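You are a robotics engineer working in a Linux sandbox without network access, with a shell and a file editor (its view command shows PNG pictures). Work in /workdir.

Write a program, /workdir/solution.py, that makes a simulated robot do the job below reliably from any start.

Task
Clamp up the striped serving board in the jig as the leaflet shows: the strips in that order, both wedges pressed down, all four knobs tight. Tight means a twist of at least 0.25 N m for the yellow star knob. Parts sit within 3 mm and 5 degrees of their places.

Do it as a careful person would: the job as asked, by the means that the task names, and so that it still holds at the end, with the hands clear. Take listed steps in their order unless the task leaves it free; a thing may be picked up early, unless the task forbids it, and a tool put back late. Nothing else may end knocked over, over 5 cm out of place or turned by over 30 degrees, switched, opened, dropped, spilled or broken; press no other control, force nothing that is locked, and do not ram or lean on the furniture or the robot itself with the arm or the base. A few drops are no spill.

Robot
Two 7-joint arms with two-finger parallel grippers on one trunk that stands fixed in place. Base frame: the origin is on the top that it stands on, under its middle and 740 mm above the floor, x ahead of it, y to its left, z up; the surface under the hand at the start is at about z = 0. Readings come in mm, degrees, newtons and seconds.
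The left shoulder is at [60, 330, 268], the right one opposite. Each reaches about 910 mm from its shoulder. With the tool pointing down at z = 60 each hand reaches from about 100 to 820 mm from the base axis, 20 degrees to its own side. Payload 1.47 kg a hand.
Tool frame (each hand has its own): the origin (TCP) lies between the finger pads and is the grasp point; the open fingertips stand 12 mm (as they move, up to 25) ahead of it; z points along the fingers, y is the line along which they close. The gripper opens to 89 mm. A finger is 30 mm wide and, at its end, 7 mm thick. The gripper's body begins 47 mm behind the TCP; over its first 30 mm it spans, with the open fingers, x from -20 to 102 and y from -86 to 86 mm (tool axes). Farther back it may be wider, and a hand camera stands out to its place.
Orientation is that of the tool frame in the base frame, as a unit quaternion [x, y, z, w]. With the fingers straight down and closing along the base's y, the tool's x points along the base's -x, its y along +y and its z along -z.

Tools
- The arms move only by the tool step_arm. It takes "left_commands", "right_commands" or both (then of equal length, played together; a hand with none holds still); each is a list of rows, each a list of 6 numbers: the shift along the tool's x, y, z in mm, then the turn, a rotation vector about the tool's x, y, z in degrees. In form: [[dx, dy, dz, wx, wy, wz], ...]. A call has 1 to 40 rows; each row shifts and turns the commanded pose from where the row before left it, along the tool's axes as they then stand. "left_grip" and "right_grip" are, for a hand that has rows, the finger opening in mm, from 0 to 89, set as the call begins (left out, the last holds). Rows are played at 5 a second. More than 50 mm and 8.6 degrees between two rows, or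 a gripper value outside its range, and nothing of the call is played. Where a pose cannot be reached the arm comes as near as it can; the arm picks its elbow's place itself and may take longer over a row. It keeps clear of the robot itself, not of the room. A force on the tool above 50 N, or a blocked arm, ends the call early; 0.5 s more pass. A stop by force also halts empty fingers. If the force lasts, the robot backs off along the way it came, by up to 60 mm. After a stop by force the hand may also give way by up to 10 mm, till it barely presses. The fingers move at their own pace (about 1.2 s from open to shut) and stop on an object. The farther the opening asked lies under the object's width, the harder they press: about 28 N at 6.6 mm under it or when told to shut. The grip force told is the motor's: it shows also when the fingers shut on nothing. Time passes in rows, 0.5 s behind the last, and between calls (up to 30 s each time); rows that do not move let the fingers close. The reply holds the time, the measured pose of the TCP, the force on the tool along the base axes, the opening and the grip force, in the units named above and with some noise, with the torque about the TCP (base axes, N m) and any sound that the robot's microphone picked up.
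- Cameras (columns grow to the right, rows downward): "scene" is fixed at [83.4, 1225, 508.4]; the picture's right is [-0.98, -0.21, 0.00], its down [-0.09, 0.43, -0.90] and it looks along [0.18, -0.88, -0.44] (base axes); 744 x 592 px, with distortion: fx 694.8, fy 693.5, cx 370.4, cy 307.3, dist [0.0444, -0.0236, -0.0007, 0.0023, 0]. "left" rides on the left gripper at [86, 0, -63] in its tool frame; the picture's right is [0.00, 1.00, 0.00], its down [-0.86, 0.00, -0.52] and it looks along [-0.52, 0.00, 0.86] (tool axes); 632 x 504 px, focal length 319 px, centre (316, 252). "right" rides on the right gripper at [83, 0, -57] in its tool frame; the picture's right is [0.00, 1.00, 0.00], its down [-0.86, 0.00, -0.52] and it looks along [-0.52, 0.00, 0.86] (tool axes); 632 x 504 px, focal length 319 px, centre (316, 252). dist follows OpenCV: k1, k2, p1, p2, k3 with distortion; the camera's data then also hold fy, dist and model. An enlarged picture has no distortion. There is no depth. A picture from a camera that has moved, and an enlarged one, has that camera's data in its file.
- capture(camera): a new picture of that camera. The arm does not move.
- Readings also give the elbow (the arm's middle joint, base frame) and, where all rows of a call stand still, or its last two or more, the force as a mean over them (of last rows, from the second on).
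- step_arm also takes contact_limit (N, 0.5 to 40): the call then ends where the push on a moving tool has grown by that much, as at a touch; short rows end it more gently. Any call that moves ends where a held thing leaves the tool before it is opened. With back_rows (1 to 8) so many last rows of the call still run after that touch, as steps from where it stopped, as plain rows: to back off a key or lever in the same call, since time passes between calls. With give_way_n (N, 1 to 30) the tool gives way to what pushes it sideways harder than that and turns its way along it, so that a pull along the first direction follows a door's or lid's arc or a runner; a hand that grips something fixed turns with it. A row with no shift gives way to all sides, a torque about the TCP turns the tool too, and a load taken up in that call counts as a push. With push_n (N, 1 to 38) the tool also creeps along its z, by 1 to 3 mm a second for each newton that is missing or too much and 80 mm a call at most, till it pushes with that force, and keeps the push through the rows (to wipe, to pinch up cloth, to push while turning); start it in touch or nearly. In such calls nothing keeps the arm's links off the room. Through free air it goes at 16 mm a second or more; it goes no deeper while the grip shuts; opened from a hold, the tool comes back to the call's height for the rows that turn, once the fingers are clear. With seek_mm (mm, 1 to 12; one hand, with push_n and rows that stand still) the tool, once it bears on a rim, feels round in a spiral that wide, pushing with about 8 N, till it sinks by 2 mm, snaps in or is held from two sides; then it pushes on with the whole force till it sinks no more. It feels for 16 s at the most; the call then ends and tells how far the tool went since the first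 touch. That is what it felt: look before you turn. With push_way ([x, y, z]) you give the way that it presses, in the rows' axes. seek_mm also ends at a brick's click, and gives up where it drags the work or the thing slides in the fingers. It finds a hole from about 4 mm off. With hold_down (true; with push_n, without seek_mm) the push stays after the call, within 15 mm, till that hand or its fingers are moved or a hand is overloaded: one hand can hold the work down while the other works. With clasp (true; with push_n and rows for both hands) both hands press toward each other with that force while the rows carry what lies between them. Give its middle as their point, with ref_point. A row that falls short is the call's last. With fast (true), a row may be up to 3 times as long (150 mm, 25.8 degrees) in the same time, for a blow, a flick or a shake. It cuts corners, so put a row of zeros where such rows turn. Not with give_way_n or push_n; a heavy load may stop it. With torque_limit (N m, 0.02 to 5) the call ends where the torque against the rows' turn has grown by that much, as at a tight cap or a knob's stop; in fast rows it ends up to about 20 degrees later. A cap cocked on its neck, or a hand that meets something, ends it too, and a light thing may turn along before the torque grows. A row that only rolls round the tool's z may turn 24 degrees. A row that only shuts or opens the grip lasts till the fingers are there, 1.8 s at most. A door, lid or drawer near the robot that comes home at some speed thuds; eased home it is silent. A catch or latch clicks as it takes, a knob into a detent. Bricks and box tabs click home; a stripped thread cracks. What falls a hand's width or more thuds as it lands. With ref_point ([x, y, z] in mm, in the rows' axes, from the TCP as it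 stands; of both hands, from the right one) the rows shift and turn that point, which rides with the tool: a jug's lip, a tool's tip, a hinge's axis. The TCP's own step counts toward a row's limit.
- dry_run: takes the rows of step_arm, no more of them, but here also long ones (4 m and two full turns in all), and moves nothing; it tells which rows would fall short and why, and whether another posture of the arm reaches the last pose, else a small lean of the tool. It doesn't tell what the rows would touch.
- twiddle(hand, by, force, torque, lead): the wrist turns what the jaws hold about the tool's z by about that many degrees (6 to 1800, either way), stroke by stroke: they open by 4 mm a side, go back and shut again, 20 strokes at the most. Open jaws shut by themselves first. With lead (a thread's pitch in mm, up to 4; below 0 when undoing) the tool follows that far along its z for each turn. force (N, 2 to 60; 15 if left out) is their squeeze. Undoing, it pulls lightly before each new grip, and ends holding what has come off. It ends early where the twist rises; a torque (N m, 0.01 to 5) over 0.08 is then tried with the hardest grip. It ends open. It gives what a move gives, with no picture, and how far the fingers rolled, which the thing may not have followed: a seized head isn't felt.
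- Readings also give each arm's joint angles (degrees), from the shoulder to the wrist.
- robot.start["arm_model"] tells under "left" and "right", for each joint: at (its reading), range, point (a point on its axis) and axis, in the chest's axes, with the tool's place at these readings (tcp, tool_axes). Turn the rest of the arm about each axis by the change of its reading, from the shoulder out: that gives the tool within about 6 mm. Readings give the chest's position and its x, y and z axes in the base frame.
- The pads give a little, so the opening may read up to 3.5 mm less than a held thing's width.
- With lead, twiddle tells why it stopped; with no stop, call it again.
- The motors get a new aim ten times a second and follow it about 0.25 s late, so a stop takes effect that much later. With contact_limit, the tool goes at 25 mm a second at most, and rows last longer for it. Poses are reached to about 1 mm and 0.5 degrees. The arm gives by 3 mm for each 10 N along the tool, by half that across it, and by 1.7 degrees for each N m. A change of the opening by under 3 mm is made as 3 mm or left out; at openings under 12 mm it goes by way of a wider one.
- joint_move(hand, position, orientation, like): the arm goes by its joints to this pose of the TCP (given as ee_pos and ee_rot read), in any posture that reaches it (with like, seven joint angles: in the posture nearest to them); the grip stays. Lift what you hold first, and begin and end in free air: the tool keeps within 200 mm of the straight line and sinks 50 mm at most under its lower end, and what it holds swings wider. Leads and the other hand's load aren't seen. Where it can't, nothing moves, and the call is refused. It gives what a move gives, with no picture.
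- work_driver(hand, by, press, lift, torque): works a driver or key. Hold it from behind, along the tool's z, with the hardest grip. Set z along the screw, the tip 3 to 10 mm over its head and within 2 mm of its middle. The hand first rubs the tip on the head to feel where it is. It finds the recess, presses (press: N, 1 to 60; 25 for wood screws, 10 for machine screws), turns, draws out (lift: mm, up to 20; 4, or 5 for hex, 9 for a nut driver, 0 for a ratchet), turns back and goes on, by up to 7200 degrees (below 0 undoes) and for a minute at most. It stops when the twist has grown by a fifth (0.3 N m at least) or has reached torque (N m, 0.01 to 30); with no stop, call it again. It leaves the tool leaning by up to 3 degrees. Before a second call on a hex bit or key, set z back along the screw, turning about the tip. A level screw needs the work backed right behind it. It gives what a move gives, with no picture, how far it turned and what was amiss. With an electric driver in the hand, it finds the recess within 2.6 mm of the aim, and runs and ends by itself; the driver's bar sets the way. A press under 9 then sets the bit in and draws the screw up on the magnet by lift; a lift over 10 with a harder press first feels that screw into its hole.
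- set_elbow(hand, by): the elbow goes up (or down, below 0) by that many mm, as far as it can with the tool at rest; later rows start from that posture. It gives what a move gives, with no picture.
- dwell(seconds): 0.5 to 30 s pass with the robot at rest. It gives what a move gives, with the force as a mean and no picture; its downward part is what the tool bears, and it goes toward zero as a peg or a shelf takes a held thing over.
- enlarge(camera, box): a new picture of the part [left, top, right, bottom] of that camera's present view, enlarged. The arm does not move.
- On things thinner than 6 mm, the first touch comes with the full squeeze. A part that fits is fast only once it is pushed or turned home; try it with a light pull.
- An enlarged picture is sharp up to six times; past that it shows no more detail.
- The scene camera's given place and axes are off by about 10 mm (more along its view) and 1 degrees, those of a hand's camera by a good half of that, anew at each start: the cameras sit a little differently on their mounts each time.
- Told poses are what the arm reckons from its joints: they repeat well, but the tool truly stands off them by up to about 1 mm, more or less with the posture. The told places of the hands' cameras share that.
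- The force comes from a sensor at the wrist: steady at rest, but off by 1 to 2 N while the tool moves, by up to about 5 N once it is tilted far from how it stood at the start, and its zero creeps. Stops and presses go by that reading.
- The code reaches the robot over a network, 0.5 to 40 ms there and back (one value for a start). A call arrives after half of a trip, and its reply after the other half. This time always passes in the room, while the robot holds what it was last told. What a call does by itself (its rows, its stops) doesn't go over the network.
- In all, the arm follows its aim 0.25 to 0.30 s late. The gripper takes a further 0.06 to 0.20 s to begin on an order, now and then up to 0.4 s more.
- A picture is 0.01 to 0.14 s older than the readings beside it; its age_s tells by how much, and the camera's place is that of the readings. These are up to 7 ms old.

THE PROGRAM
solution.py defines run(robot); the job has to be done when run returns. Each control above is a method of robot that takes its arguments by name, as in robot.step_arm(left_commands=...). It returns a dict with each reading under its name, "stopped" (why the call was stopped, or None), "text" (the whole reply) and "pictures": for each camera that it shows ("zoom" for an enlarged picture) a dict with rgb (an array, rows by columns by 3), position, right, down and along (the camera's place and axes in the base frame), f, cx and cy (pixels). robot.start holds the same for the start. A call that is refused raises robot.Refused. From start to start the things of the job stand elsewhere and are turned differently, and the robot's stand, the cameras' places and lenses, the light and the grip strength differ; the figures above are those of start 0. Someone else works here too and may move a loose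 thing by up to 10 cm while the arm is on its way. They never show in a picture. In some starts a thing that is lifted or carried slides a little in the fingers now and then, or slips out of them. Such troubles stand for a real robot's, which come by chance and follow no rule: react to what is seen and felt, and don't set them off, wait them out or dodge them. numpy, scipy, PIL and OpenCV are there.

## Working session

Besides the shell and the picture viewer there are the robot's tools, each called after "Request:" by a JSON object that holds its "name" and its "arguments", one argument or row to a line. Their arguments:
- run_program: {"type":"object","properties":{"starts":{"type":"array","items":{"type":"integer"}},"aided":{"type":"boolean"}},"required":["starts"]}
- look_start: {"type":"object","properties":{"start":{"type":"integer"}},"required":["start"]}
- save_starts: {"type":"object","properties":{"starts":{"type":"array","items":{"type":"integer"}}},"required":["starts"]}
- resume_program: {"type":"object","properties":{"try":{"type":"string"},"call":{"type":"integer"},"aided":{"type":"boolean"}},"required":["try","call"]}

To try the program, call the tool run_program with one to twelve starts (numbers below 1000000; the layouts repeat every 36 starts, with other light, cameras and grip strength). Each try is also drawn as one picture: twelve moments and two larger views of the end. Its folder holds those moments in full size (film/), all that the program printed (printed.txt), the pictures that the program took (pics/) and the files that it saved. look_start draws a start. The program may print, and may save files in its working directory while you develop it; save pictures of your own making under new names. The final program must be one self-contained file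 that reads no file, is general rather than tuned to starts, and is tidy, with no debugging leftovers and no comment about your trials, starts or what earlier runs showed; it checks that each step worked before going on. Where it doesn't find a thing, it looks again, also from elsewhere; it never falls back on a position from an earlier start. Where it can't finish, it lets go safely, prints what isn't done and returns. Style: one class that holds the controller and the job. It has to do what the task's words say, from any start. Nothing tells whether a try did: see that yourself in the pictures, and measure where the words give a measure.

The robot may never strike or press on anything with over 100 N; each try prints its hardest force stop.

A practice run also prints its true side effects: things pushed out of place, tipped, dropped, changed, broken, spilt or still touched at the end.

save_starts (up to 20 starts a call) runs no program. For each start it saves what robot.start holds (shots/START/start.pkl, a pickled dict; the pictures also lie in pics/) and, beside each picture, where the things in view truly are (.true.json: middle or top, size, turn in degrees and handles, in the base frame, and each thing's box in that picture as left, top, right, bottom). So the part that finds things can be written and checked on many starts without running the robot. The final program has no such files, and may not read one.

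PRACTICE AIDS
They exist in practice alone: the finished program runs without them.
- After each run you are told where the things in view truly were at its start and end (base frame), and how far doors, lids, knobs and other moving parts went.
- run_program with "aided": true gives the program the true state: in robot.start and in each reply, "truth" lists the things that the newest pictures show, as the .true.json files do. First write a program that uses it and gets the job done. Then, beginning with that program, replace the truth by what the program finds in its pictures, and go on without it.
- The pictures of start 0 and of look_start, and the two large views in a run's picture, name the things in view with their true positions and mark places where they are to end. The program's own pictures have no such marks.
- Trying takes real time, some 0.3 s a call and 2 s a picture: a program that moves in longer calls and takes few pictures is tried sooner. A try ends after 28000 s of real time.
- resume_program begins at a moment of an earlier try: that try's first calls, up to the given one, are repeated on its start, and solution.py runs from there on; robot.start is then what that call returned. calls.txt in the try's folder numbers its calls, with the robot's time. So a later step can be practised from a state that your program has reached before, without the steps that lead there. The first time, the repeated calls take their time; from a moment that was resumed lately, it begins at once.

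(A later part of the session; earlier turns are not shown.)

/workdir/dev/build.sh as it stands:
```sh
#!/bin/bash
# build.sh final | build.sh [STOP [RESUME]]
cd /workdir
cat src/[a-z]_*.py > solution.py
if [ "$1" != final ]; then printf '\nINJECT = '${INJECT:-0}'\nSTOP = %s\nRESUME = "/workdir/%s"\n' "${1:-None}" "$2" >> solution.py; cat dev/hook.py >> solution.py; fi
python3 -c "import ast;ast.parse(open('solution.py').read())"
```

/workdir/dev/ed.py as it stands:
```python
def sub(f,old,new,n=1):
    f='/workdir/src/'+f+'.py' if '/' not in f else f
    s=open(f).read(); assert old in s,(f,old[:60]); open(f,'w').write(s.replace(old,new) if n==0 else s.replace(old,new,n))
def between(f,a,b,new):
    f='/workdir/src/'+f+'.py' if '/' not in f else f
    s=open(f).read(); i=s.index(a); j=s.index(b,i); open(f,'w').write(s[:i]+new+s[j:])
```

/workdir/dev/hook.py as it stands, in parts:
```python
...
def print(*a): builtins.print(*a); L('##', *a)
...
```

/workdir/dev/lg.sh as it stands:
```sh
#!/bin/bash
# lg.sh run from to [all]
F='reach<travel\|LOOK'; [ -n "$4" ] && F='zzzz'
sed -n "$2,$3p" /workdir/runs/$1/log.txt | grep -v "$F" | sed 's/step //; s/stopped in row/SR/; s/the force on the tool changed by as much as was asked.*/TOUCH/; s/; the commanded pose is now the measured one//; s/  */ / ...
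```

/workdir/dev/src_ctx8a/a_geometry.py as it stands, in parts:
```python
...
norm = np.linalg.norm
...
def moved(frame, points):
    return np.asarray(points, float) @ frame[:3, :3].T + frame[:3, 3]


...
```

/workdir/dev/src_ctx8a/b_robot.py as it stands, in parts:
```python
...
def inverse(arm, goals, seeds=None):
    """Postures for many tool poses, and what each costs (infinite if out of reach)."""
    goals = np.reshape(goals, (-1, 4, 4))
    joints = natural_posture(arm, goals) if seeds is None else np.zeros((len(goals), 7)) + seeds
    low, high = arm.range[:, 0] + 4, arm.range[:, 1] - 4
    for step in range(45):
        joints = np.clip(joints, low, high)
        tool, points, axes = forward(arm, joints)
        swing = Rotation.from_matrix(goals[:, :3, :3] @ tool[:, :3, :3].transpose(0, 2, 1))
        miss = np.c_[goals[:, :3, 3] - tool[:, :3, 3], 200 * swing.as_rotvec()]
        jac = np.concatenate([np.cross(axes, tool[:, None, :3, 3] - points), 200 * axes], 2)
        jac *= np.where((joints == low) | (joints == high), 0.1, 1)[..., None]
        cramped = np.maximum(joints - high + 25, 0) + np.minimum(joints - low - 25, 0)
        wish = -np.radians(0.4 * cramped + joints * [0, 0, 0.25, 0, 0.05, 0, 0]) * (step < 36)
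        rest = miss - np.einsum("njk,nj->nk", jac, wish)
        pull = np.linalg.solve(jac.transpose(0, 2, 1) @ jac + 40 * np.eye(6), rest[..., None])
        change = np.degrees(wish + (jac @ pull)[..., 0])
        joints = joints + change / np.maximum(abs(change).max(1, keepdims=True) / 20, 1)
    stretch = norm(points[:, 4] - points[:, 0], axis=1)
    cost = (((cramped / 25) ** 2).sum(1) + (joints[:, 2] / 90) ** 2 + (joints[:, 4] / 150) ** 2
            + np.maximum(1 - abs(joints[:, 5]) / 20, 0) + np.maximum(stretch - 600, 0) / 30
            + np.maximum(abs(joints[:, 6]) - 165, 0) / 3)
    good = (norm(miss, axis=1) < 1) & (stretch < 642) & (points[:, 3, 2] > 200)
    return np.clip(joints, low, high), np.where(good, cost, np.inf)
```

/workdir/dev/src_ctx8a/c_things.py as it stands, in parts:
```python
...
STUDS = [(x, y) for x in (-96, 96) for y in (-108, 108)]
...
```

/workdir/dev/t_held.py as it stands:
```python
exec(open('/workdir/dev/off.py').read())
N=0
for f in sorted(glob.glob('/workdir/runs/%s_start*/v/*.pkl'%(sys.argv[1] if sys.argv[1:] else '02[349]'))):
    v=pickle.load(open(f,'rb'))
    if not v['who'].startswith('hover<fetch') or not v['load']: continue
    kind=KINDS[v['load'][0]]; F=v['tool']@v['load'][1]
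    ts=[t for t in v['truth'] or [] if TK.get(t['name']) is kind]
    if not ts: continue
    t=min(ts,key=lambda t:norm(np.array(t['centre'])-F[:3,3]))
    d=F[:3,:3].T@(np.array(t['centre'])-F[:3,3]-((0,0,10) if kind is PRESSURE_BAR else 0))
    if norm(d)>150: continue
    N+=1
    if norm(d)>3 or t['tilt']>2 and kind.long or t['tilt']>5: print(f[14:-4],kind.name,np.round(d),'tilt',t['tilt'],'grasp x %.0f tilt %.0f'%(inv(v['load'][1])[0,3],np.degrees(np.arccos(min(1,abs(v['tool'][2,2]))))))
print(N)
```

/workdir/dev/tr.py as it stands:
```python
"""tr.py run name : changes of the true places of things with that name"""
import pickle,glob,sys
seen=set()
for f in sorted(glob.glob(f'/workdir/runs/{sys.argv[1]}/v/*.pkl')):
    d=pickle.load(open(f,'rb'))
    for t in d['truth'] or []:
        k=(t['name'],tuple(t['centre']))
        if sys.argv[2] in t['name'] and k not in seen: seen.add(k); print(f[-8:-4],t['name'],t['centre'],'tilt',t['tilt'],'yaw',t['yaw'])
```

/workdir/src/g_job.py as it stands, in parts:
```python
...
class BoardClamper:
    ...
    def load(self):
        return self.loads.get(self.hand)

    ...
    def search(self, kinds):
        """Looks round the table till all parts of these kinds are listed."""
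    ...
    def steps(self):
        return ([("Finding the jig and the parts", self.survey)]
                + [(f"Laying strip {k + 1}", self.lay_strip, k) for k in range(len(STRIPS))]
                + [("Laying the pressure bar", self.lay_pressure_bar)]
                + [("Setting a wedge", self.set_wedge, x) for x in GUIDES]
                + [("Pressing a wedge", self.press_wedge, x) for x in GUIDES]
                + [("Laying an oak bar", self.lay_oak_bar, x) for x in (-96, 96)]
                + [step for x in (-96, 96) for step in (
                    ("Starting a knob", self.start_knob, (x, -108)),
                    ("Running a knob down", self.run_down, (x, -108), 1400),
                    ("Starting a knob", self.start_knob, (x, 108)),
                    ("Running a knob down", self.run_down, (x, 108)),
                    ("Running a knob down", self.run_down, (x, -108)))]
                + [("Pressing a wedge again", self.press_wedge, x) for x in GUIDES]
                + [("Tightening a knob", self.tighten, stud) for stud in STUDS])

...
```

Request:
{"name": "resume_program", "arguments": {
  "try": "029_start13",
  "call": 789,
  "aided": true
}}

```text
start 13: the program ran to its end; ended at 1786 s after 112 calls; force stops 0; side effects: none; picture: runs/031_start13/film.png
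truly, at the start (base frame, mm): clamping jig middle [412.0, -157.0, 40.0], turned 176.0 degrees; cherry strip middle [370.0, 160.0, 13.0], turned 0.0 degrees; narrow maple strip middle [405.0, -334.0, 13.0], turned -5.0 degrees; walnut strip middle [133.0, 77.0, 13.0], turned -89.0 degrees; wide maple strip middle [251.0, 347.0, 13.0], turned 9.0 degrees; walnut strip middle [376.0, 283.0, 13.0], turned -3.0 degrees; narrow maple strip middle [378.0, 91.0, 13.0], turned -171.0 degrees; cherry strip middle [300.0, -398.0, 13.0], turned -1.0 degrees; pressure bar middle [515.0, -623.0, 22.0], turned 4.0 degrees; wedge middle [77.0, -94.0, 7.0], turned 55.0 degrees; oak clamping bar middle [313.0, -458.0, 9.0], turned -83.0 degrees; wedge middle [73.0, -175.0, 7.0], turned -77.0 degrees; oak clamping bar middle [370.0, -533.0, 9.0], turned -93.0 degrees; yellow star knob middle [395.0, 222.0, 11.0], turned 14.0 degrees; yellow star knob middle [198.0, 146.0, 11.0], turned -57.0 degrees; yellow star knob middle [194.0, 25.0, 11.0], turned 74.0 degrees
truly, at the end (base frame, mm): clamping jig middle [412.0, -157.0, 40.0], turned 176.0 degrees; cherry strip middle [406.0, -238.0, 40.0], turned 176.0 degrees; narrow maple strip middle [414.0, -141.0, 40.0], turned -4.0 degrees; walnut strip middle [409.0, -203.0, 40.0], turned 176.0 degrees; wide maple strip middle [411.0, -180.0, 40.0], turned -4.0 degrees; walnut strip middle [411.0, -157.0, 40.0], turned -4.0 degrees; narrow maple strip middle [407.0, -219.0, 40.0], turned -4.0 degrees; cherry strip middle [415.0, -122.0, 40.0], turned -4.0 degrees; pressure bar middle [416.0, -100.0, 50.0], turned -4.0 degrees; wedge middle [468.0, -82.0, 59.0], turned 176.0 degrees; oak clamping bar middle [314.0, -150.0, 62.0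], turned -4.0 degrees; wedge middle [368.0, -75.0, 59.0], turned 176.0 degrees; oak clamping bar middle [508.0, -165.0, 62.0], turned 176.0 degrees; yellow star knob middle [501.0, -271.0, 82.0], turned -177.0 degrees; yellow star knob middle [323.0, -42.0, 82.0], turned -29.0 degrees; yellow star knob middle [516.0, -56.0, 82.0], turned 169.0 degrees
(-96, -108) 0.27 [{'centre': [516.0, -56.0, 82.0], 'yaw': 169.0, 'tilt': 0}] [{'centre': [516.0, -56.0, 82.0], 'yaw': 169.0, 'tilt': 0}] the torque asked for ['strokes: 2', 'stopped: the twist at the wrist rose to the torque asked for']
(-96, -108) 0.4 [{'centre': [516.0, -56.0, 82.0], 'yaw': 169.0, 'tilt': 0}] [{'centre': [516.0, -56.0, 82.0], 'yaw': 169.0, 'tilt': 0}] the torque asked for ['strokes: 2', 'stopped: the twist at the wrist rose to the torque asked for']
(-96, -108) 0.6 [{'centre': [516.0, -56.0, 82.0], 'yaw': 169.0, 'tilt': 0}] [{'centre': [516.0, -56.0, 82.0], 'yaw': 169.0, 'tilt': 0}] the torque asked for ['strokes: 2', 'stopped: the twist at the wrist rose to the torque asked for']
(-96, 108) 0.27 [{'centre': [501.0, -271.0, 82.0], 'yaw': -177.0, 'tilt': 0}] [{'centre': [501.0, -271.0, 82.0], 'yaw': -177.0, 'tilt': 0}] the torque asked for ['strokes: 2', 'stopped: the twist at the wrist rose to the torque asked for']
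(-96, 108) 0.4 [{'centre': [501.0, -271.0, 82.0], 'yaw': -177.0, 'tilt': 0}] [{'centre': [501.0, -271.0, 82.0], 'yaw': -177.0, 'tilt': 0}] the torque asked for ['strokes: 2', 'stopped: the twist at the wrist rose to the torque asked for']
(-96, 108) 0.6 [{'centre': [501.0, -271.0, 82.0], 'yaw': -177.0, 'tilt': 0}] [{'centre': [501.0, -271.0, 82.0], 'yaw': -177.0, 'tilt': 0}]  ['fingers rolled: 60.0', 'strokes: 2']
(96, -108) 0.27 [{'centre': [323.0, -42.0, 82.0], 'yaw': 17.0, 'tilt': 0}] [{'centre': [323.0, -42.0, 82.0], 'yaw': -19.0, 'tilt': 0}] the torque asked for ['strokes: 2', 'stopped: the twist at the wrist rose to the torque asked for']
(96, -108) 0.4 [{'centre': [323.0, -42.0, 82.0], 'yaw': -19.0, 'tilt': 0}] [{'centre': [323.0, -42.0, 82.0], 'yaw': -23.0, 'tilt': 0}] the torque asked for ['strokes: 2', 'stopped: the twist at the wrist rose to the torque asked for']
(96, -108) 0.6 [{'centre': [323.0, -42.0, 82.0], 'yaw': -23.0, 'tilt': 0}] [{'centre': [323.0, -42.0, 82.0], 'yaw': -29.0, 'tilt': 0}] the torque asked for ['strokes: 2', 'stopped: the twist at the wrist rose to the torque asked for']
(96, 108) 0.27 [] [] the torque asked for ['strokes: 2', 'stopped: the twist at the wrist rose to the torque asked for']
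(96, 108) 0.4 [] [] the torque asked for ['strokes: 2', 'stopped: the twist at the wrist rose to the torque asked for']
(96, 108) 0.6 [] [] the torque asked for ['strokes: 2', 'stopped: the twist at the wrist rose to the torque asked for']
```

```bash
cd /workdir; cat > /tmp/e.py <<'E'
exec(open('dev/ed.py').read())
sub('g_job','''                + [("Tightening a knob", self.tighten, stud) for stud in STUDS])''','''                + [("Tightening a knob", self.tighten, stud) for stud in STUDS * 2])''')
sub('b_robot','''            + np.maximum(abs(joints[:, 6]) - 165, 0) / 3)''','''            + np.maximum(abs(joints[:, [3, 6]]) - (172, 165), 0).sum(1) / 3)''')
E
python3 /tmp/e.py; python3 - <<'E'
import pickle; s=pickle.load(open('/workdir/shots/0/start.pkl','rb')); print(s['arm_model']['left']['range'])
E
dev/build.sh
```

```text
[[-175.0, 175.0], [-116.0, 118.0], [-175.0, 175.0], [-3.0, 181.0], [-175.0, 175.0], [-95.0, 178.0], [-175.0, 175.0]]
```

Request:
{"name": "run_program", "arguments": {
  "starts": [9,10,12,14,15,17,18,19],
  "aided": true
}}

```text
start 9: the program ran to its end; ended at 1912 s after 979 calls; force stops 0; side effects: none; picture: runs/032_start9/film.png
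truly, at the start (base frame, mm): clamping jig middle [387.0, -50.0, 40.0], turned -90.0 degrees; cherry strip middle [329.0, 256.0, 13.0], turned 4.0 degrees; narrow maple strip middle [417.0, -265.0, 13.0], turned -3.0 degrees; walnut strip middle [358.0, 160.0, 13.0], turned -1.0 degrees; wide maple strip middle [346.0, 321.0, 13.0], turned -5.0 degrees; walnut strip middle [490.0, 446.0, 13.0], turned -150.0 degrees; narrow maple strip middle [343.0, 205.0, 13.0], turned 3.0 degrees; cherry strip middle [255.0, -588.0, 13.0], turned 172.0 degrees; pressure bar middle [328.0, -342.0, 22.0], turned -176.0 degrees; wedge middle [110.0, -192.0, 7.0], turned 61.0 degrees; oak clamping bar middle [447.0, -410.0, 9.0], turned -90.0 degrees; wedge middle [153.0, -63.0, 7.0], turned -102.0 degrees; oak clamping bar middle [195.0, -505.0, 9.0], turned -79.0 degrees; yellow star knob middle [77.0, 61.0, 11.0], turned 70.0 degrees; yellow star knob middle [165.0, 141.0, 11.0], turned 128.0 degrees; yellow star knob middle [177.0, 50.0, 11.0], turned 21.0 degrees
truly, at the end (base frame, mm): clamping jig middle [387.0, -51.0, 40.0], turned -90.0 degrees; cherry strip middle [468.0, -48.0, 40.0], turned 90.0 degrees; narrow maple strip middle [372.0, -52.0, 40.0], turned -90.0 degrees; walnut strip middle [433.0, -50.0, 40.0], turned -90.0 degrees; wide maple strip middle [410.0, -51.0, 40.0], turned 90.0 degrees; walnut strip middle [388.0, -50.0, 40.0], turned 90.0 degrees; narrow maple strip middle [449.0, -49.0, 40.0], turned 90.0 degrees; cherry strip middle [353.0, -50.0, 40.0], turned -90.0 degrees; pressure bar middle [331.0, -52.0, 50.0], turned 90.0 degrees; wedge middle [309.0, -1.0, 59.0], turned -90.0 degrees; oak clamping bar middle [387.0, 46.0, 62.0], turned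 90.0 degrees; wedge middle [310.0, -100.0, 59.0], turned -90.0 degrees; oak clamping bar middle [389.0, -148.0, 62.0], turned -89.0 degrees; yellow star knob middle [280.0, -148.0, 82.0], turned 151.0 degrees; yellow star knob middle [279.0, 46.0, 82.0], turned -57.0 degrees; yellow star knob middle [495.0, 47.0, 82.0], turned 70.0 degrees
Laying strip 5: the part slipped out of the fingers.
Laying strip 5: the part slipped out of the fingers.
Setting a wedge: the wedge isn't where it was seen.
Laying an oak bar: the oak bar has moved along its length.

start 10: the program ran to its end; ended at 1747 s after 907 calls; force stops 0; side effects: none; picture: runs/032_start10/film.png
truly, at the start (base frame, mm): clamping jig middle [387.0, 50.0, 40.0], turned -90.0 degrees; cherry strip middle [318.0, 577.0, 13.0], turned 5.0 degrees; narrow maple strip middle [385.0, -152.0, 13.0], turned -5.0 degrees; walnut strip middle [458.0, 232.0, 13.0], turned 2.0 degrees; wide maple strip middle [392.0, 392.0, 13.0], turned -6.0 degrees; walnut strip middle [320.0, 468.0, 13.0], turned 171.0 degrees; narrow maple strip middle [507.0, 314.0, 13.0], turned -168.0 degrees; cherry strip middle [348.0, -207.0, 13.0], turned 1.0 degrees; pressure bar middle [383.0, -266.0, 22.0], turned 2.0 degrees; wedge middle [172.0, 127.0, 7.0], turned 168.0 degrees; oak clamping bar middle [321.0, -325.0, 9.0], turned -89.0 degrees; wedge middle [130.0, -42.0, 7.0], turned 115.0 degrees; oak clamping bar middle [483.0, -458.0, 9.0], turned -109.0 degrees; yellow star knob middle [131.0, 221.0, 11.0], turned -62.0 degrees; yellow star knob middle [256.0, 267.0, 11.0], turned -62.0 degrees; yellow star knob middle [77.0, 66.0, 11.0], turned -99.0 degrees
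truly, at the end (base frame, mm): clamping jig middle [387.0, 50.0, 40.0], turned -90.0 degrees; cherry strip middle [352.0, 51.0, 41.0], turned -90.0 degrees; narrow maple strip middle [449.0, 51.0, 40.0], turned 90.0 degrees; walnut strip middle [433.0, 52.0, 40.0], turned -90.0 degrees; wide maple strip middle [410.0, 51.0, 40.0], turned -90.0 degrees; walnut strip middle [387.0, 51.0, 41.0], turned 90.0 degrees; narrow maple strip middle [371.0, 50.0, 41.0], turned 90.0 degrees; cherry strip middle [468.0, 51.0, 40.0], turned 90.0 degrees; pressure bar middle [330.0, 52.0, 50.0], turned 90.0 degrees; wedge middle [309.0, 0.0, 59.0], turned -90.0 degrees; oak clamping bar middle [387.0, -46.0, 62.0], turned 90.0 degrees; wedge middle [309.0, 100.0, 59.0], turned -90.0 degrees; oak clamping bar middle [388.0, 148.0, 62.0], turned 90.0 degrees; yellow star knob middle [495.0, -47.0, 82.0], turned 90.0 degrees; yellow star knob middle [495.0, 147.0, 82.0], turned -41.0 degrees; yellow star knob middle [279.0, -47.0, 82.0], turned 146.0 degrees
Laying strip 1: the cherry strip has moved along its length.

start 12: the program ran to its end; ended at 1885 s after 999 calls; force stops 0; side effects: none; picture: runs/032_start12/film.png
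truly, at the start (base frame, mm): clamping jig middle [387.0, 150.0, 40.0], turned -90.0 degrees; cherry strip middle [370.0, 460.0, 13.0], turned 0.0 degrees; narrow maple strip middle [448.0, -56.0, 13.0], turned 3.0 degrees; walnut strip middle [333.0, 336.0, 13.0], turned 4.0 degrees; wide maple strip middle [373.0, 526.0, 13.0], turned -7.0 degrees; walnut strip middle [404.0, 654.0, 13.0], turned 179.0 degrees; narrow maple strip middle [294.0, 384.0, 13.0], turned 177.0 degrees; cherry strip middle [365.0, -104.0, 13.0], turned 1.0 degrees; pressure bar middle [380.0, -164.0, 22.0], turned 7.0 degrees; wedge middle [186.0, -159.0, 7.0], turned -34.0 degrees; oak clamping bar middle [391.0, -224.0, 9.0], turned -92.0 degrees; wedge middle [153.0, -32.0, 7.0], turned 21.0 degrees; oak clamping bar middle [444.0, -364.0, 9.0], turned 46.0 degrees; yellow star knob middle [214.0, 162.0, 11.0], turned -98.0 degrees; yellow star knob middle [101.0, 199.0, 11.0], turned -60.0 degrees; yellow star knob middle [180.0, 241.0, 11.0], turned -96.0 degrees
truly, at the end (base frame, mm): clamping jig middle [388.0, 150.0, 40.0], turned -90.0 degrees; cherry strip middle [353.0, 152.0, 40.0], turned -90.0 degrees; narrow maple strip middle [450.0, 150.0, 40.0], turned -90.0 degrees; walnut strip middle [388.0, 151.0, 40.0], turned 90.0 degrees; wide maple strip middle [411.0, 150.0, 40.0], turned -90.0 degrees; walnut strip middle [434.0, 149.0, 40.0], turned 90.0 degrees; narrow maple strip middle [372.0, 151.0, 40.0], turned 90.0 degrees; cherry strip middle [469.0, 151.0, 40.0], turned -90.0 degrees; pressure bar middle [331.0, 151.0, 50.0], turned 90.0 degrees; wedge middle [309.0, 100.0, 59.0], turned -90.0 degrees; oak clamping bar middle [387.0, 54.0, 62.0], turned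 -90.0 degrees; wedge middle [310.0, 200.0, 59.0], turned -90.0 degrees; oak clamping bar middle [389.0, 248.0, 62.0], turned -90.0 degrees; yellow star knob middle [280.0, 248.0, 82.0], turned -87.0 degrees; yellow star knob middle [279.0, 54.0, 82.0], turned 32.0 degrees; yellow star knob middle [495.0, 53.0, 82.0], turned -73.0 degrees
Laying strip 2: the narrow maple strip isn't where it was seen.
Laying strip 4: the fingers met something.
Pressing a wedge again: the wedge doesn't go down.

start 14: the program ran to its end; ended at 1852 s after 942 calls; force stops 0; side effects: none; picture: runs/032_start14/film.png
truly, at the start (base frame, mm): clamping jig middle [430.0, -75.0, 40.0], turned -179.0 degrees; cherry strip middle [383.0, 259.0, 13.0], turned 2.0 degrees; narrow maple strip middle [397.0, -240.0, 13.0], turned -3.0 degrees; walnut strip middle [358.0, 139.0, 13.0], turned 0.0 degrees; wide maple strip middle [347.0, 309.0, 13.0], turned 1.0 degrees; walnut strip middle [386.0, 386.0, 13.0], turned -168.0 degrees; narrow maple strip middle [492.0, 191.0, 13.0], turned 0.0 degrees; cherry strip middle [362.0, -306.0, 13.0], turned 1.0 degrees; pressure bar middle [412.0, -358.0, 22.0], turned 1.0 degrees; wedge middle [84.0, -156.0, 7.0], turned 63.0 degrees; oak clamping bar middle [375.0, -404.0, 9.0], turned -90.0 degrees; wedge middle [139.0, 54.0, 7.0], turned -150.0 degrees; oak clamping bar middle [398.0, -547.0, 9.0], turned -142.0 degrees; yellow star knob middle [210.0, -71.0, 11.0], turned 172.0 degrees; yellow star knob middle [115.0, 237.0, 11.0], turned -171.0 degrees; yellow star knob middle [205.0, 5.0, 11.0], turned -112.0 degrees
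truly, at the end (base frame, mm): clamping jig middle [431.0, -75.0, 40.0], turned -180.0 degrees; cherry strip middle [432.0, -40.0, 41.0], turned -180.0 degrees; narrow maple strip middle [430.0, -59.0, 40.0], turned -180.0 degrees; walnut strip middle [432.0, -121.0, 40.0], turned 0.0 degrees; wide maple strip middle [431.0, -98.0, 40.0], turned -180.0 degrees; walnut strip middle [432.0, -75.0, 40.0], turned 0.0 degrees; narrow maple strip middle [431.0, -137.0, 40.0], turned -180.0 degrees; cherry strip middle [433.0, -156.0, 40.0], turned 0.0 degrees; pressure bar middle [430.0, -18.0, 50.0], turned 0.0 degrees; wedge middle [481.0, 3.0, 59.0], turned -180.0 degrees; oak clamping bar middle [335.0, -76.0, 62.0], turned 0.0 degrees; wedge middle [380.0, 3.0, 59.0], turned -180.0 degrees; oak clamping bar middle [529.0, -75.0, 62.0], turned -180.0 degrees; yellow star knob middle [528.0, -183.0, 82.0], turned -70.0 degrees; yellow star knob middle [334.0, -184.0, 82.0], turned 161.0 degrees; yellow star knob middle [527.0, 33.0, 82.0], turned -126.0 degrees

start 15: the program ran to its end; ended at 1183 s after 720 calls; force stops 0; side effects: none; picture: runs/032_start15/film.png
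truly, at the start (base frame, mm): clamping jig middle [387.0, -250.0, 40.0], turned -90.0 degrees; cherry strip middle [352.0, 55.0, 13.0], turned -3.0 degrees; narrow maple strip middle [446.0, -463.0, 13.0], turned -2.0 degrees; walnut strip middle [361.0, -60.0, 13.0], turned -6.0 degrees; wide maple strip middle [382.0, 125.0, 13.0], turned -3.0 degrees; walnut strip middle [465.0, 238.0, 13.0], turned -154.0 degrees; narrow maple strip middle [372.0, -12.0, 13.0], turned 1.0 degrees; cherry strip middle [358.0, -516.0, 13.0], turned 2.0 degrees; pressure bar middle [361.0, -570.0, 22.0], turned 1.0 degrees; wedge middle [95.0, -100.0, 7.0], turned -117.0 degrees; oak clamping bar middle [429.0, -621.0, 9.0], turned -94.0 degrees; wedge middle [466.0, -766.0, 7.0], turned -92.0 degrees; oak clamping bar middle [370.0, -675.0, 9.0], turned -90.0 degrees; yellow star knob middle [101.0, -24.0, 11.0], turned -127.0 degrees; yellow star knob middle [144.0, -517.0, 11.0], turned 155.0 degrees; yellow star knob middle [197.0, -219.0, 11.0], turned -139.0 degrees
truly, at the end (base frame, mm): clamping jig middle [387.0, -251.0, 40.0], turned -90.0 degrees; cherry strip middle [468.0, -250.0, 41.0], turned 90.0 degrees; narrow maple strip middle [371.0, -250.0, 41.0], turned 90.0 degrees; walnut strip middle [433.0, -250.0, 41.0], turned -90.0 degrees; wide maple strip middle [410.0, -251.0, 41.0], turned -90.0 degrees; walnut strip middle [387.0, -251.0, 41.0], turned 90.0 degrees; narrow maple strip middle [449.0, -250.0, 41.0], turned -90.0 degrees; cherry strip middle [352.0, -251.0, 41.0], turned 90.0 degrees; pressure bar middle [330.0, -251.0, 50.0], turned -90.0 degrees; wedge middle [309.0, -300.0, 58.0], turned -90.0 degrees; oak clamping bar middle [388.0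, -347.0, 62.0], turned -89.0 degrees; wedge middle [309.0, -200.0, 58.0], turned -90.0 degrees; oak clamping bar middle [387.0, -153.0, 62.0], turned 90.0 degrees; yellow star knob middle [495.0, -154.0, 82.0], turned -144.0 degrees; yellow star knob middle [144.0, -517.0, 11.0], turned 155.0 degrees; yellow star knob middle [279.0, -154.0, 84.0], turned 165.0 degrees
Setting a wedge: the part slipped out of the fingers.
Starting a knob: the part slipped out of the fingers.
Running a knob down: the fingers didn't shut on the knob.
Running a knob down: the fingers didn't shut on the knob.
Running a knob down: the fingers didn't shut on the knob.
Running a knob down: the fingers didn't shut on the knob.
Running a knob down: the fingers didn't shut on the knob.
Running a knob down: the fingers didn't shut on the knob.
Running a knob down: the fingers didn't shut on the knob.
Running a knob down: the fingers didn't shut on the knob.
Running a knob down: the fingers didn't shut on the knob.
Running a knob down: the fingers didn't shut on the knob.
Not done: running a knob down; running a knob down; starting a knob; running a knob down; starting a knob; running a knob down; running a knob down; pressing a wedge again; pressing a wedge again; tightening a knob; tightening a knob; tightening a knob; tightening a knob; tightening a knob; tightening a knob; tightening a knob; tightening a knob

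start 17: the program ran to its end; ended at 1736 s after 900 calls; force stops 0; side effects: none; picture: runs/032_start17/film.png
truly, at the start (base frame, mm): clamping jig middle [387.0, 50.0, 40.0], turned -90.0 degrees; cherry strip middle [435.0, 346.0, 13.0], turned -2.0 degrees; narrow maple strip middle [413.0, -129.0, 13.0], turned -1.0 degrees; walnut strip middle [425.0, 243.0, 13.0], turned -5.0 degrees; wide maple strip middle [368.0, 459.0, 13.0], turned 25.0 degrees; walnut strip middle [408.0, 562.0, 13.0], turned -178.0 degrees; narrow maple strip middle [388.0, 305.0, 13.0], turned 1.0 degrees; cherry strip middle [263.0, -199.0, 13.0], turned 0.0 degrees; pressure bar middle [395.0, -246.0, 22.0], turned 0.0 degrees; wedge middle [200.0, -277.0, 7.0], turned 136.0 degrees; oak clamping bar middle [378.0, -308.0, 9.0], turned -90.0 degrees; wedge middle [150.0, -83.0, 7.0], turned -27.0 degrees; oak clamping bar middle [296.0, -415.0, 9.0], turned 112.0 degrees; yellow star knob middle [189.0, 289.0, 11.0], turned -39.0 degrees; yellow star knob middle [72.0, 165.0, 11.0], turned 120.0 degrees; yellow star knob middle [116.0, 22.0, 11.0], turned -78.0 degrees
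truly, at the end (base frame, mm): clamping jig middle [388.0, 50.0, 40.0], turned -90.0 degrees; cherry strip middle [353.0, 49.0, 41.0], turned -90.0 degrees; narrow maple strip middle [450.0, 51.0, 40.0], turned -90.0 degrees; walnut strip middle [434.0, 52.0, 40.0], turned -90.0 degrees; wide maple strip middle [411.0, 51.0, 41.0], turned -90.0 degrees; walnut strip middle [388.0, 50.0, 41.0], turned 90.0 degrees; narrow maple strip middle [372.0, 50.0, 41.0], turned -90.0 degrees; cherry strip middle [469.0, 51.0, 40.0], turned 90.0 degrees; pressure bar middle [331.0, 49.0, 50.0], turned 90.0 degrees; wedge middle [310.0, 99.0, 59.0], turned -90.0 degrees; oak clamping bar middle [387.0, 148.0, 62.0], turned 90.0 degrees; wedge middle [310.0, 1.0, 59.0], turned -90.0 degrees; oak clamping bar middle [388.0, -46.0, 62.0], turned -90.0 degrees; yellow star knob middle [496.0, -47.0, 82.0], turned -52.0 degrees; yellow star knob middle [280.0, 147.0, 82.0], turned -40.0 degrees; yellow star knob middle [280.0, -47.0, 82.0], turned 142.0 degrees

start 18: the program ran to its end; ended at 1933 s after 1000 calls; force stops 0; side effects: none; picture: runs/032_start18/film.png
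truly, at the start (base frame, mm): clamping jig middle [387.0, -50.0, 40.0], turned -90.0 degrees; cherry strip middle [341.0, 246.0, 13.0], turned 6.0 degrees; narrow maple strip middle [375.0, -225.0, 13.0], turned -1.0 degrees; walnut strip middle [348.0, 142.0, 13.0], turned -3.0 degrees; wide maple strip middle [283.0, 312.0, 13.0], turned -2.0 degrees; walnut strip middle [329.0, 413.0, 13.0], turned 174.0 degrees; narrow maple strip middle [370.0, 182.0, 13.0], turned 179.0 degrees; cherry strip middle [390.0, -302.0, 13.0], turned 0.0 degrees; pressure bar middle [365.0, -359.0, 22.0], turned 3.0 degrees; wedge middle [25.0, -125.0, 7.0], turned 38.0 degrees; oak clamping bar middle [331.0, -568.0, 9.0], turned -85.0 degrees; wedge middle [118.0, 34.0, 7.0], turned -22.0 degrees; oak clamping bar middle [228.0, -427.0, 9.0], turned 91.0 degrees; yellow star knob middle [194.0, 41.0, 11.0], turned -40.0 degrees; yellow star knob middle [187.0, -363.0, 11.0], turned 53.0 degrees; yellow star knob middle [152.0, -79.0, 11.0], turned -2.0 degrees
truly, at the end (base frame, mm): clamping jig middle [387.0, -51.0, 40.0], turned -90.0 degrees; cherry strip middle [468.0, -51.0, 40.0], turned -90.0 degrees; narrow maple strip middle [371.0, -51.0, 40.0], turned -90.0 degrees; walnut strip middle [433.0, -51.0, 40.0], turned -90.0 degrees; wide maple strip middle [410.0, -51.0, 40.0], turned -90.0 degrees; walnut strip middle [387.0, -52.0, 40.0], turned 90.0 degrees; narrow maple strip middle [449.0, -50.0, 40.0], turned 90.0 degrees; cherry strip middle [352.0, -50.0, 40.0], turned 90.0 degrees; pressure bar middle [330.0, -50.0, 50.0], turned 90.0 degrees; wedge middle [309.0, -101.0, 59.0], turned -90.0 degrees; oak clamping bar middle [387.0, 47.0, 62.0], turned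 -90.0 degrees; wedge middle [309.0, -1.0, 59.0], turned -90.0 degrees; oak clamping bar middle [388.0, -148.0, 62.0], turned 90.0 degrees; yellow star knob middle [494.0, 47.0, 82.0], turned -179.0 degrees; yellow star knob middle [278.0, 45.0, 82.0], turned 174.0 degrees; yellow star knob middle [496.0, -147.0, 82.0], turned 42.0 degrees
Laying strip 4: the wide maple strip isn't where it was seen.

start 19: the program ran to its end; ended at 1768 s after 896 calls; force stops 0; side effects: none; picture: runs/032_start19/film.png
truly, at the start (base frame, mm): clamping jig middle [387.0, 50.0, 40.0], turned -90.0 degrees; cherry strip middle [370.0, 351.0, 13.0], turned -4.0 degrees; narrow maple strip middle [317.0, -152.0, 13.0], turned -1.0 degrees; walnut strip middle [349.0, 230.0, 13.0], turned 0.0 degrees; wide maple strip middle [309.0, 409.0, 13.0], turned 0.0 degrees; walnut strip middle [480.0, 517.0, 13.0], turned -6.0 degrees; narrow maple strip middle [356.0, 296.0, 13.0], turned -3.0 degrees; cherry strip middle [358.0, -199.0, 13.0], turned 2.0 degrees; pressure bar middle [441.0, -262.0, 22.0], turned 3.0 degrees; wedge middle [146.0, -263.0, 7.0], turned 107.0 degrees; oak clamping bar middle [317.0, -484.0, 9.0], turned -83.0 degrees; wedge middle [140.0, 192.0, 7.0], turned -100.0 degrees; oak clamping bar middle [507.0, -354.0, 9.0], turned -109.0 degrees; yellow star knob middle [188.0, 311.0, 11.0], turned -131.0 degrees; yellow star knob middle [203.0, 78.0, 11.0], turned -105.0 degrees; yellow star knob middle [120.0, 137.0, 11.0], turned 16.0 degrees
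truly, at the end (base frame, mm): clamping jig middle [387.0, 49.0, 40.0], turned -90.0 degrees; cherry strip middle [352.0, 50.0, 41.0], turned -90.0 degrees; narrow maple strip middle [449.0, 51.0, 40.0], turned 90.0 degrees; walnut strip middle [387.0, 50.0, 40.0], turned -90.0 degrees; wide maple strip middle [410.0, 49.0, 40.0], turned -90.0 degrees; walnut strip middle [433.0, 49.0, 40.0], turned -90.0 degrees; narrow maple strip middle [371.0, 48.0, 41.0], turned -90.0 degrees; cherry strip middle [468.0, 50.0, 40.0], turned 90.0 degrees; pressure bar middle [330.0, 50.0, 50.0], turned 90.0 degrees; wedge middle [309.0, 99.0, 59.0], turned -90.0 degrees; oak clamping bar middle [387.0, 147.0, 62.0], turned -90.0 degrees; wedge middle [309.0, -1.0, 59.0], turned -90.0 degrees; oak clamping bar middle [388.0, -47.0, 62.0], turned -90.0 degrees; yellow star knob middle [495.0, -48.0, 82.0], turned -22.0 degrees; yellow star knob middle [495.0, 146.0, 82.0], turned -142.0 degrees; yellow star knob middle [279.0, 146.0, 82.0], turned -51.0 degrees
Laying strip 5: the walnut strip isn't where it was seen.
```

```bash
cd /workdir; n=$(grep -n "## Starting a knob" runs/032_start15/log.txt | head -1 | cut -d: -f1); W=200 dev/lg.sh 032_start15 $((n-14)) $((n+75)) | sed 's/q \[[^]]*\]//' | grep -v "swing<"; python3 dev/tr.py 032_start15 knob | tail -12
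```

```text
 fit take knob 0.94 0.97 [-0. -0.1 0. -0. 0. 0.5]
577 963/941 l reach<take<fetch<start_knob 2 p [100.3,-23.6,81.0] F [-0.8,-0.4,0.4] T0.06,-0.11,0.00 o 52.5  
578 964/942 l feel<take<fetch<start_knob 4 {'contact': 6} p [100.2,-23.3,66.5] F [-0.7,-0.3,0.5] T0.05,-0.10,0.01 o 52.5  
579 968/944 l feel<take<fetch<start_knob 14 {'contact': 6} p [100.4,-23.7,42.6] F [-0.5,-0.5,0.4] T0.09,-0.09,0.00 o 52.5  
 feel 1.3
580 969/945 l grip<take<fetch<start_knob 1 {'left_grip': 27.5} p [100.4,-23.6,42.5] F [-0.6,-0.3,0.6] T0.06,-0.09,0.00 o 35.7  
 take [ -0.2 -0. 31.5 -105.8 145.6 -0.1]
581 970/946 l reach<lift<fetch<start_knob 4 p [115.2,-24.3,97.3] F [-0.6,-0.4,0.2] T0.07,-0.09,-0.01 o 35.7  
584 EXC the part slipped out of the fingers
## Starting a knob: the part slipped out of the fingers.
585 976/952 l grip<recover 1 {'left_grip': 35.5} p [400.6,-160.6,191.3] F [-0.6,-0.4,0.7] T0.06,-0.08,-0.01 o 35.7  
586 977/953 l recover 2 p [392.0,-166.6,223.3] F [-0.6,-0.4,0.5] T0.07,-0.08,0.00 o 35.7  
588 980/955 l grip<look_at<look_over<scan 1 {'left_grip': 89.0} p [361.7,-175.5,306.3] F [0.0,-0.1,1.2] T-0.02,0.05,0.00 o 88.8  
 inspect STND(209,-376,15) knob(94,-230,11) knob(144,-517,11) STND(362,423,15) knob(441,-220,58)
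 plan ('knob',array([ 440.7,-220.3,58.4]),'left',0.5,'direct',array([ -0. ,-0. ,22.3,55.6,171.2,0. ]))
594 991/977 l grip<take<fetch<start_knob 1 {'left_grip': 52.5} p [441.5,-211.8,124.0] F [-0.7,-0.5,0.1] T0.09,-0.11,0.01 o 52.7  
 fit take knob 0.74 0.78 [-0.4 0.4 0. 0. -0. 0.3]
597 993/979 l reach<take<fetch<start_knob 2 p [440.9,-218.9,119.6] F [-0.6,0.0,0.1] T0.03,-0.09,0.00 o 52.7  
598 994/979 l feel<take<fetch<start_knob 4 {'contact': 6} p [441.7,-219.1,105.6] F [-0.4,-0.4,0.5] T0.07,-0.07,0.00 o 52.7  
599 998/981 l feel<take<fetch<start_knob 14 {'contact': 6} p [441.6,-219.0,81.1] F [-0.7,-0.6,0.6] T0.10,-0.11,0.01 o 52.7  
 feel 0.9
600 1000/987 l grip<take<fetch<start_knob 1 {'left_grip': 27.5} p [441.7,-218.9,81.0] F [-0.6,-0.4,0.6] T0.05,-0.10,0.01 o 35.7  
 take [ -0.1 -0. 23.1 -55.6 -171.2 0. ]
601 1001/989 l reach<lift<fetch<start_knob 4 p [441.7,-219.1,136.3] F [-0.4,-0.7,-0.2] T0.11,-0.07,0.01 o 35.7  
 track_jig (True,array([0.5,0.6,0.6]))
606 1008/998 l feel<start_knob 10 {'contact': 4} p [494.9,-154.5,107.8] F [-0.6,-0.4,0.4] T0.05,-0.09,0.00 o 35.7  
 feel 0.1
607 1012/1010 l roll<start_knob 12 {'push_n': 5} p [495.0,-154.2,99.6] F [-4.9,6.8,6.4] T0.18,-0.12,0.02 o 35.7  
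608 1012/1013 l start_knob 8 {'contact': 4} p [495.1,-154.1,100.0] F [-1.1,0.7,0.8] T0.09,-0.07,-0.01 o 35.7  SR 2 (left hand): TOUCH
609 1014/1015 l grip<start_knob 1 {'left_grip': 45.5} p [495.6,-154.7,99.7] F [-0.4,0.0,0.4] T0.00,-0.06,-0.01 o 45.1  
==== Running a knob down ((-96,108),) call 609
 track_jig (True,array([ 0.1,-0.2,-0.1]))
613 1022/1021 l grip<round_knob<run_down 1 {'left_grip': 46.0} p [495.0,-154.5,182.0] F [-0.5,-0.3,0.4] T0.05,-0.07,-0.01 o 45.1  
614 1023/1022 l reach<round_knob<run_down 3 p [494.6,-153.7,140.7] F [-0.6,-0.2,0.7] T0.03,-0.09,-0.01 o 45.1  
615 1026/1024 l feel<round_knob<run_down 16 {'contact': 6} p [494.4,-153.8,111.8] F [-0.4,-0.5,0.6] T0.08,-0.06,-0.01 o 45.1  
 feel -0.1
616 1027/1025 l grip<run_down 1 {'left_grip': 26.0} p [494.5,-153.7,111.7] F [-0.6,-0.4,0.6] T0.08,-0.09,-0.01 o 26.0  
## Running a knob down: the fingers didn't shut on the knob.
617 1028/1025 l grip<recover 1 {'left_grip': 34.0} p [494.5,-153.7,111.7] F [-0.5,-0.5,0.5] T0.08,-0.08,0.00 o 34.0  
618 1029/1026 l recover 2 p [494.0,-154.1,149.8] F [-0.4,-0.3,0.5] T0.06,-0.06,0.00 o 34.0  
620 1034/1029 l grip<look_at<look_over<scan 1 {'left_grip': 89.0} p [462.7,-147.2,305.7] F [-0.1,-0.2,0.7] T0.03,0.01,0.00 o 88.8  
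 track_jig (True,array([0.4,0.1,0.1]))
624 1038/1032 l grip<round_knob<run_down 1 {'left_grip': 46.0} p [495.0,-154.6,182.5] F [-0.6,-0.3,0.4] T0.05,-0.08,0.00 o 46.0  
625 1039/1033 l reach<round_knob<run_down 3 p [493.5,-154.4,139.2] F [-0.6,-0.4,0.5] T0.06,-0.09,-0.01 o 46.0  
626 1042/1035 l feel<round_knob<run_down 15 {'contact': 6} p [495.2,-154.1,113.0] F [-0.5,-0.5,0.5] T0.08,-0.08,0.00 o 46.0  
 feel 1.1
627 1043/1036 l grip<run_down 1 {'left_grip': 26.0} p [495.2,-154.1,113.0] F [-0.3,-0.2,0.9] T0.04,-0.05,0.01 o 26.0  
## Running a knob down: the fingers didn't shut on the knob.
628 1044/1036 l grip<recover 1 {'left_grip': 34.0} p [495.2,-154.1,112.9] F [-0.5,-0.4,0.6] T0.06,-0.07,0.00 o 34.0  
629 1045/1037 l recover 2 p [495.1,-154.1,149.8] F [-0.5,-0.6,0.6] T0.09,-0.08,0.00 o 34.0  
631 1050/1039 l grip<look_at<look_over<scan 1 {'left_grip': 89.0} p [464.3,-146.6,306.1] F [-0.1,-0.5,0.6] T0.06,0.01,0.02 o 88.4  
 track_jig (True,array([-0.4,-0.2,0. ]))
635 1054/1043 l grip<round_knob<run_down 1 {'left_grip': 46.0} p [494.7,-154.8,181.8] F [-0.4,-0.2,0.6] T0.03,-0.07,-0.01 o 45.6  
636 1055/1044 l reach<round_knob<run_down 3 p [494.3,-154.1,140.7] F [-0.6,-0.3,0.6] T0.05,-0.08,0.00 o 45.6  
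637 1059/1046 l feel<round_knob<run_down 16 {'contact': 6} p [494.0,-153.9,111.8] F [-0.4,-0.5,0.8] T0.09,-0.06,0.00 o 45.6  
 feel -0.1
638 1060/1047 l grip<run_down 1 {'left_grip': 26.0} p [494.0,-153.9,111.7] F [-0.5,-0.4,0.7] T0.07,-0.08,0.00 o 25.6  
## Running a knob down: the fingers didn't shut on the knob.
639 1061/1048 l grip<recover 1 {'left_grip': 33.6} p [494.0,-153.9,111.7] F [-0.2,-0.4,0.6] T0.07,-0.04,0.00 o 33.6  
640 1062/1048 l recover 2 p [494.5,-154.1,150.2] F [-0.4,-0.4,0.5] T0.06,-0.05,0.00 o 33.6  
642 1066/1051 l grip<look_at<look_over<scan 1 {'left_grip': 89.0} p [463.6,-146.7,306.3] F [0.2,-0.1,0.7] T0.03,0.05,0.00 o 88.4  
0013 yellow star knob [101.0, -24.0, 11.0] tilt 0 yaw -127.0
0013 yellow star knob [144.0, -517.0, 11.0] tilt 0 yaw 155.0
0013 yellow star knob [197.0, -219.0, 11.0] tilt 0 yaw -139.0
0015 yellow star knob [94.0, -230.0, 11.0] tilt 0 yaw -43.0
0589 yellow star knob [441.0, -220.0, 64.0] tilt 180 yaw 120.0
0603 yellow star knob [495.0, -155.0, 166.0] tilt 177 yaw 90.0
0612 yellow star knob [495.0, -154.0, 82.0] tilt 180 yaw -145.0
```

```bash
cd /workdir; for d in runs/032_start*; do echo -n "$d: "; awk '/==== Tight/{printf " |"} / twid /{match($0,/rolled: [-0-9.]+/); printf " %s%s", substr($0,RSTART+8,RLENGTH-10), ($0~/torque asked/?"T":"")}' $d/log.txt; echo; done; for s in 9 10; do grep -B3 "## .*along its length" runs/032_start$s/log.txt | cut -c1-100; done; grep -h "   step" runs/032_start*/log.txt | awk 'NR%2==1{print $2}' | sort -n | tail -8 | tr '\n' ' '
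```

```text
runs/032_start10:  | 108 108 1T | 21T | 108 108 1T | 17T | 40T | 22T | 9T | 108 17T
runs/032_start12:  | 90 90 90 1T | 16T | 108 108 108 0T | 108 20T | 19T | 15T | 0T | 17T
runs/032_start14:  | 108 108 62T | 21T | 108 108 1T | 21T | 108 0T | 10T | 10T | 21T
runs/032_start15: 
runs/032_start17:  | 108 62T | 20T | 108 37T | 42T | 26T | 17T | 1T | 108 108 16T
runs/032_start18:  | 108 108 108 56T | 16T | 108 39T | 0T | 0T | 15T | 0T | 0T
runs/032_start19:  | 108 108 0T | 14T | 108 46T | 21T | 0T | 108 108 16T | 108 17T | 21T
runs/032_start9:  | 108 108 108 21T | 21T | 108 52T | 0T | 21T | 20T | 10T | 108 108 0T
576 LOOK take new
   step 0.55
   step 0.03
## Laying an oak bar: the oak bar has moved along its length.
85 LOOK take new
   step 0.44
   step 0.26
## Laying strip 1: the cherry strip has moved along its length.
0.14 0.14 0.17 0.23 0.32 0.44 0.55 0.66 
```

```bash
cd /workdir; cat > dev/t_yaw.py <<'E'
"""t_yaw.py run : per stud, true knob yaw changes round each tightening step"""
exec(open('/workdir/dev/off.py').read())
import re
for d in sorted(glob.glob('/workdir/runs/%s_start*'%sys.argv[1])):
    ev={s:[] for s in STUDS}; last={}; stud=None; on=False
    for l in open(d+'/log.txt'):
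        if l.startswith('==== Pressing a wedge again'): on=True
        m=re.match(r'==== Tight.*\(\((-?\d+), (-?\d+)\)',l)
        if m: stud=(int(m[1]),int(m[2])); ev[stud].append('|')
        if ' twid ' in l: ev[stud].append('f%.0f%s'%(float(re.search(r'rolled: ([-\d.]+)',l)[1]),'T'*('torque asked' in l)))
        m=re.match(r'(\d+) LOOK',l)
        if m and on:
            v=pickle.load(open(d+'/v/%04d.pkl'%int(m[1]),'rb'))
            for s in STUDS:
                for t in v['truth'] or []:
                    if 'knob' in t['name'] and norm(np.array(t['centre'])-moved(v['jig'],(*s,82)))<12:
                        if s in last and abs((t['yaw']-last[s]+180)%360-180)>1: ev[s].append('[%.0f]'%((last[s]-t['yaw']+60)%360-60))
                        if s not in last: ev[s].append('.')
                        last[s]=t['yaw']
    print(d[-7:],'   '.join(' '.join(e) for e in ev.values()))
E
python3 dev/t_yaw.py 032; python3 dev/sv.py runs/032_start15 /tmp/a.jpg 3 .7 589 591 593 596 603 612 2>&1 | tail -1; ls runs/032_start15/v | sed -n '/0589/,/0612/p' | grep png | tr '\n' ' '
```

```text
start10 | f108 f108 f1T | f40T   . | f21T | f22T   . | f108 f108 f1T [195] | f9T [8]   . | f17T | f108 f17T
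start12 . | f90 f90 f90 f1T [240] | f19T [15]   | f16T | f15T   . | f108 f108 f108 f0T [298] | f0T   . | f108 f20T | f17T
start14 | . f108 f108 f62T [182] | f108 f0T   . | f21T | f10T   | f108 f108 f1T | f10T   . | f21T | f21T
start15          
start17 | . f108 f62T [162] | f26T [42]   | f20T | f17T   . | f108 f37T [154] | f1T [8]   . | f42T | f108 f108 f16T
start18 | . f108 f108 f108 f56T [-2] | f0T   . | f16T | f15T   | f108 f39T . | f0T   . | f0T | f0T
start19 | . f108 f108 f0T [235] | f0T [2]   . | f14T | f108 f108 f16T   | f108 f46T | f108 f17T   . | f21T | f21T
_start9 | . f108 f108 f108 f21T [-51] | f21T   . | f21T | f20T   . | f108 f52T [148] | f10T   | f0T | f108 f108 f0T
0589.png 0591.png 0593.png 0596.png 0603.png 
```

```bash
cd /workdir; python3 dev/sv.py runs/032_start15 /tmp/a.jpg 3 .7 589 591 593 596 603 612
```

```text
(no output)
```

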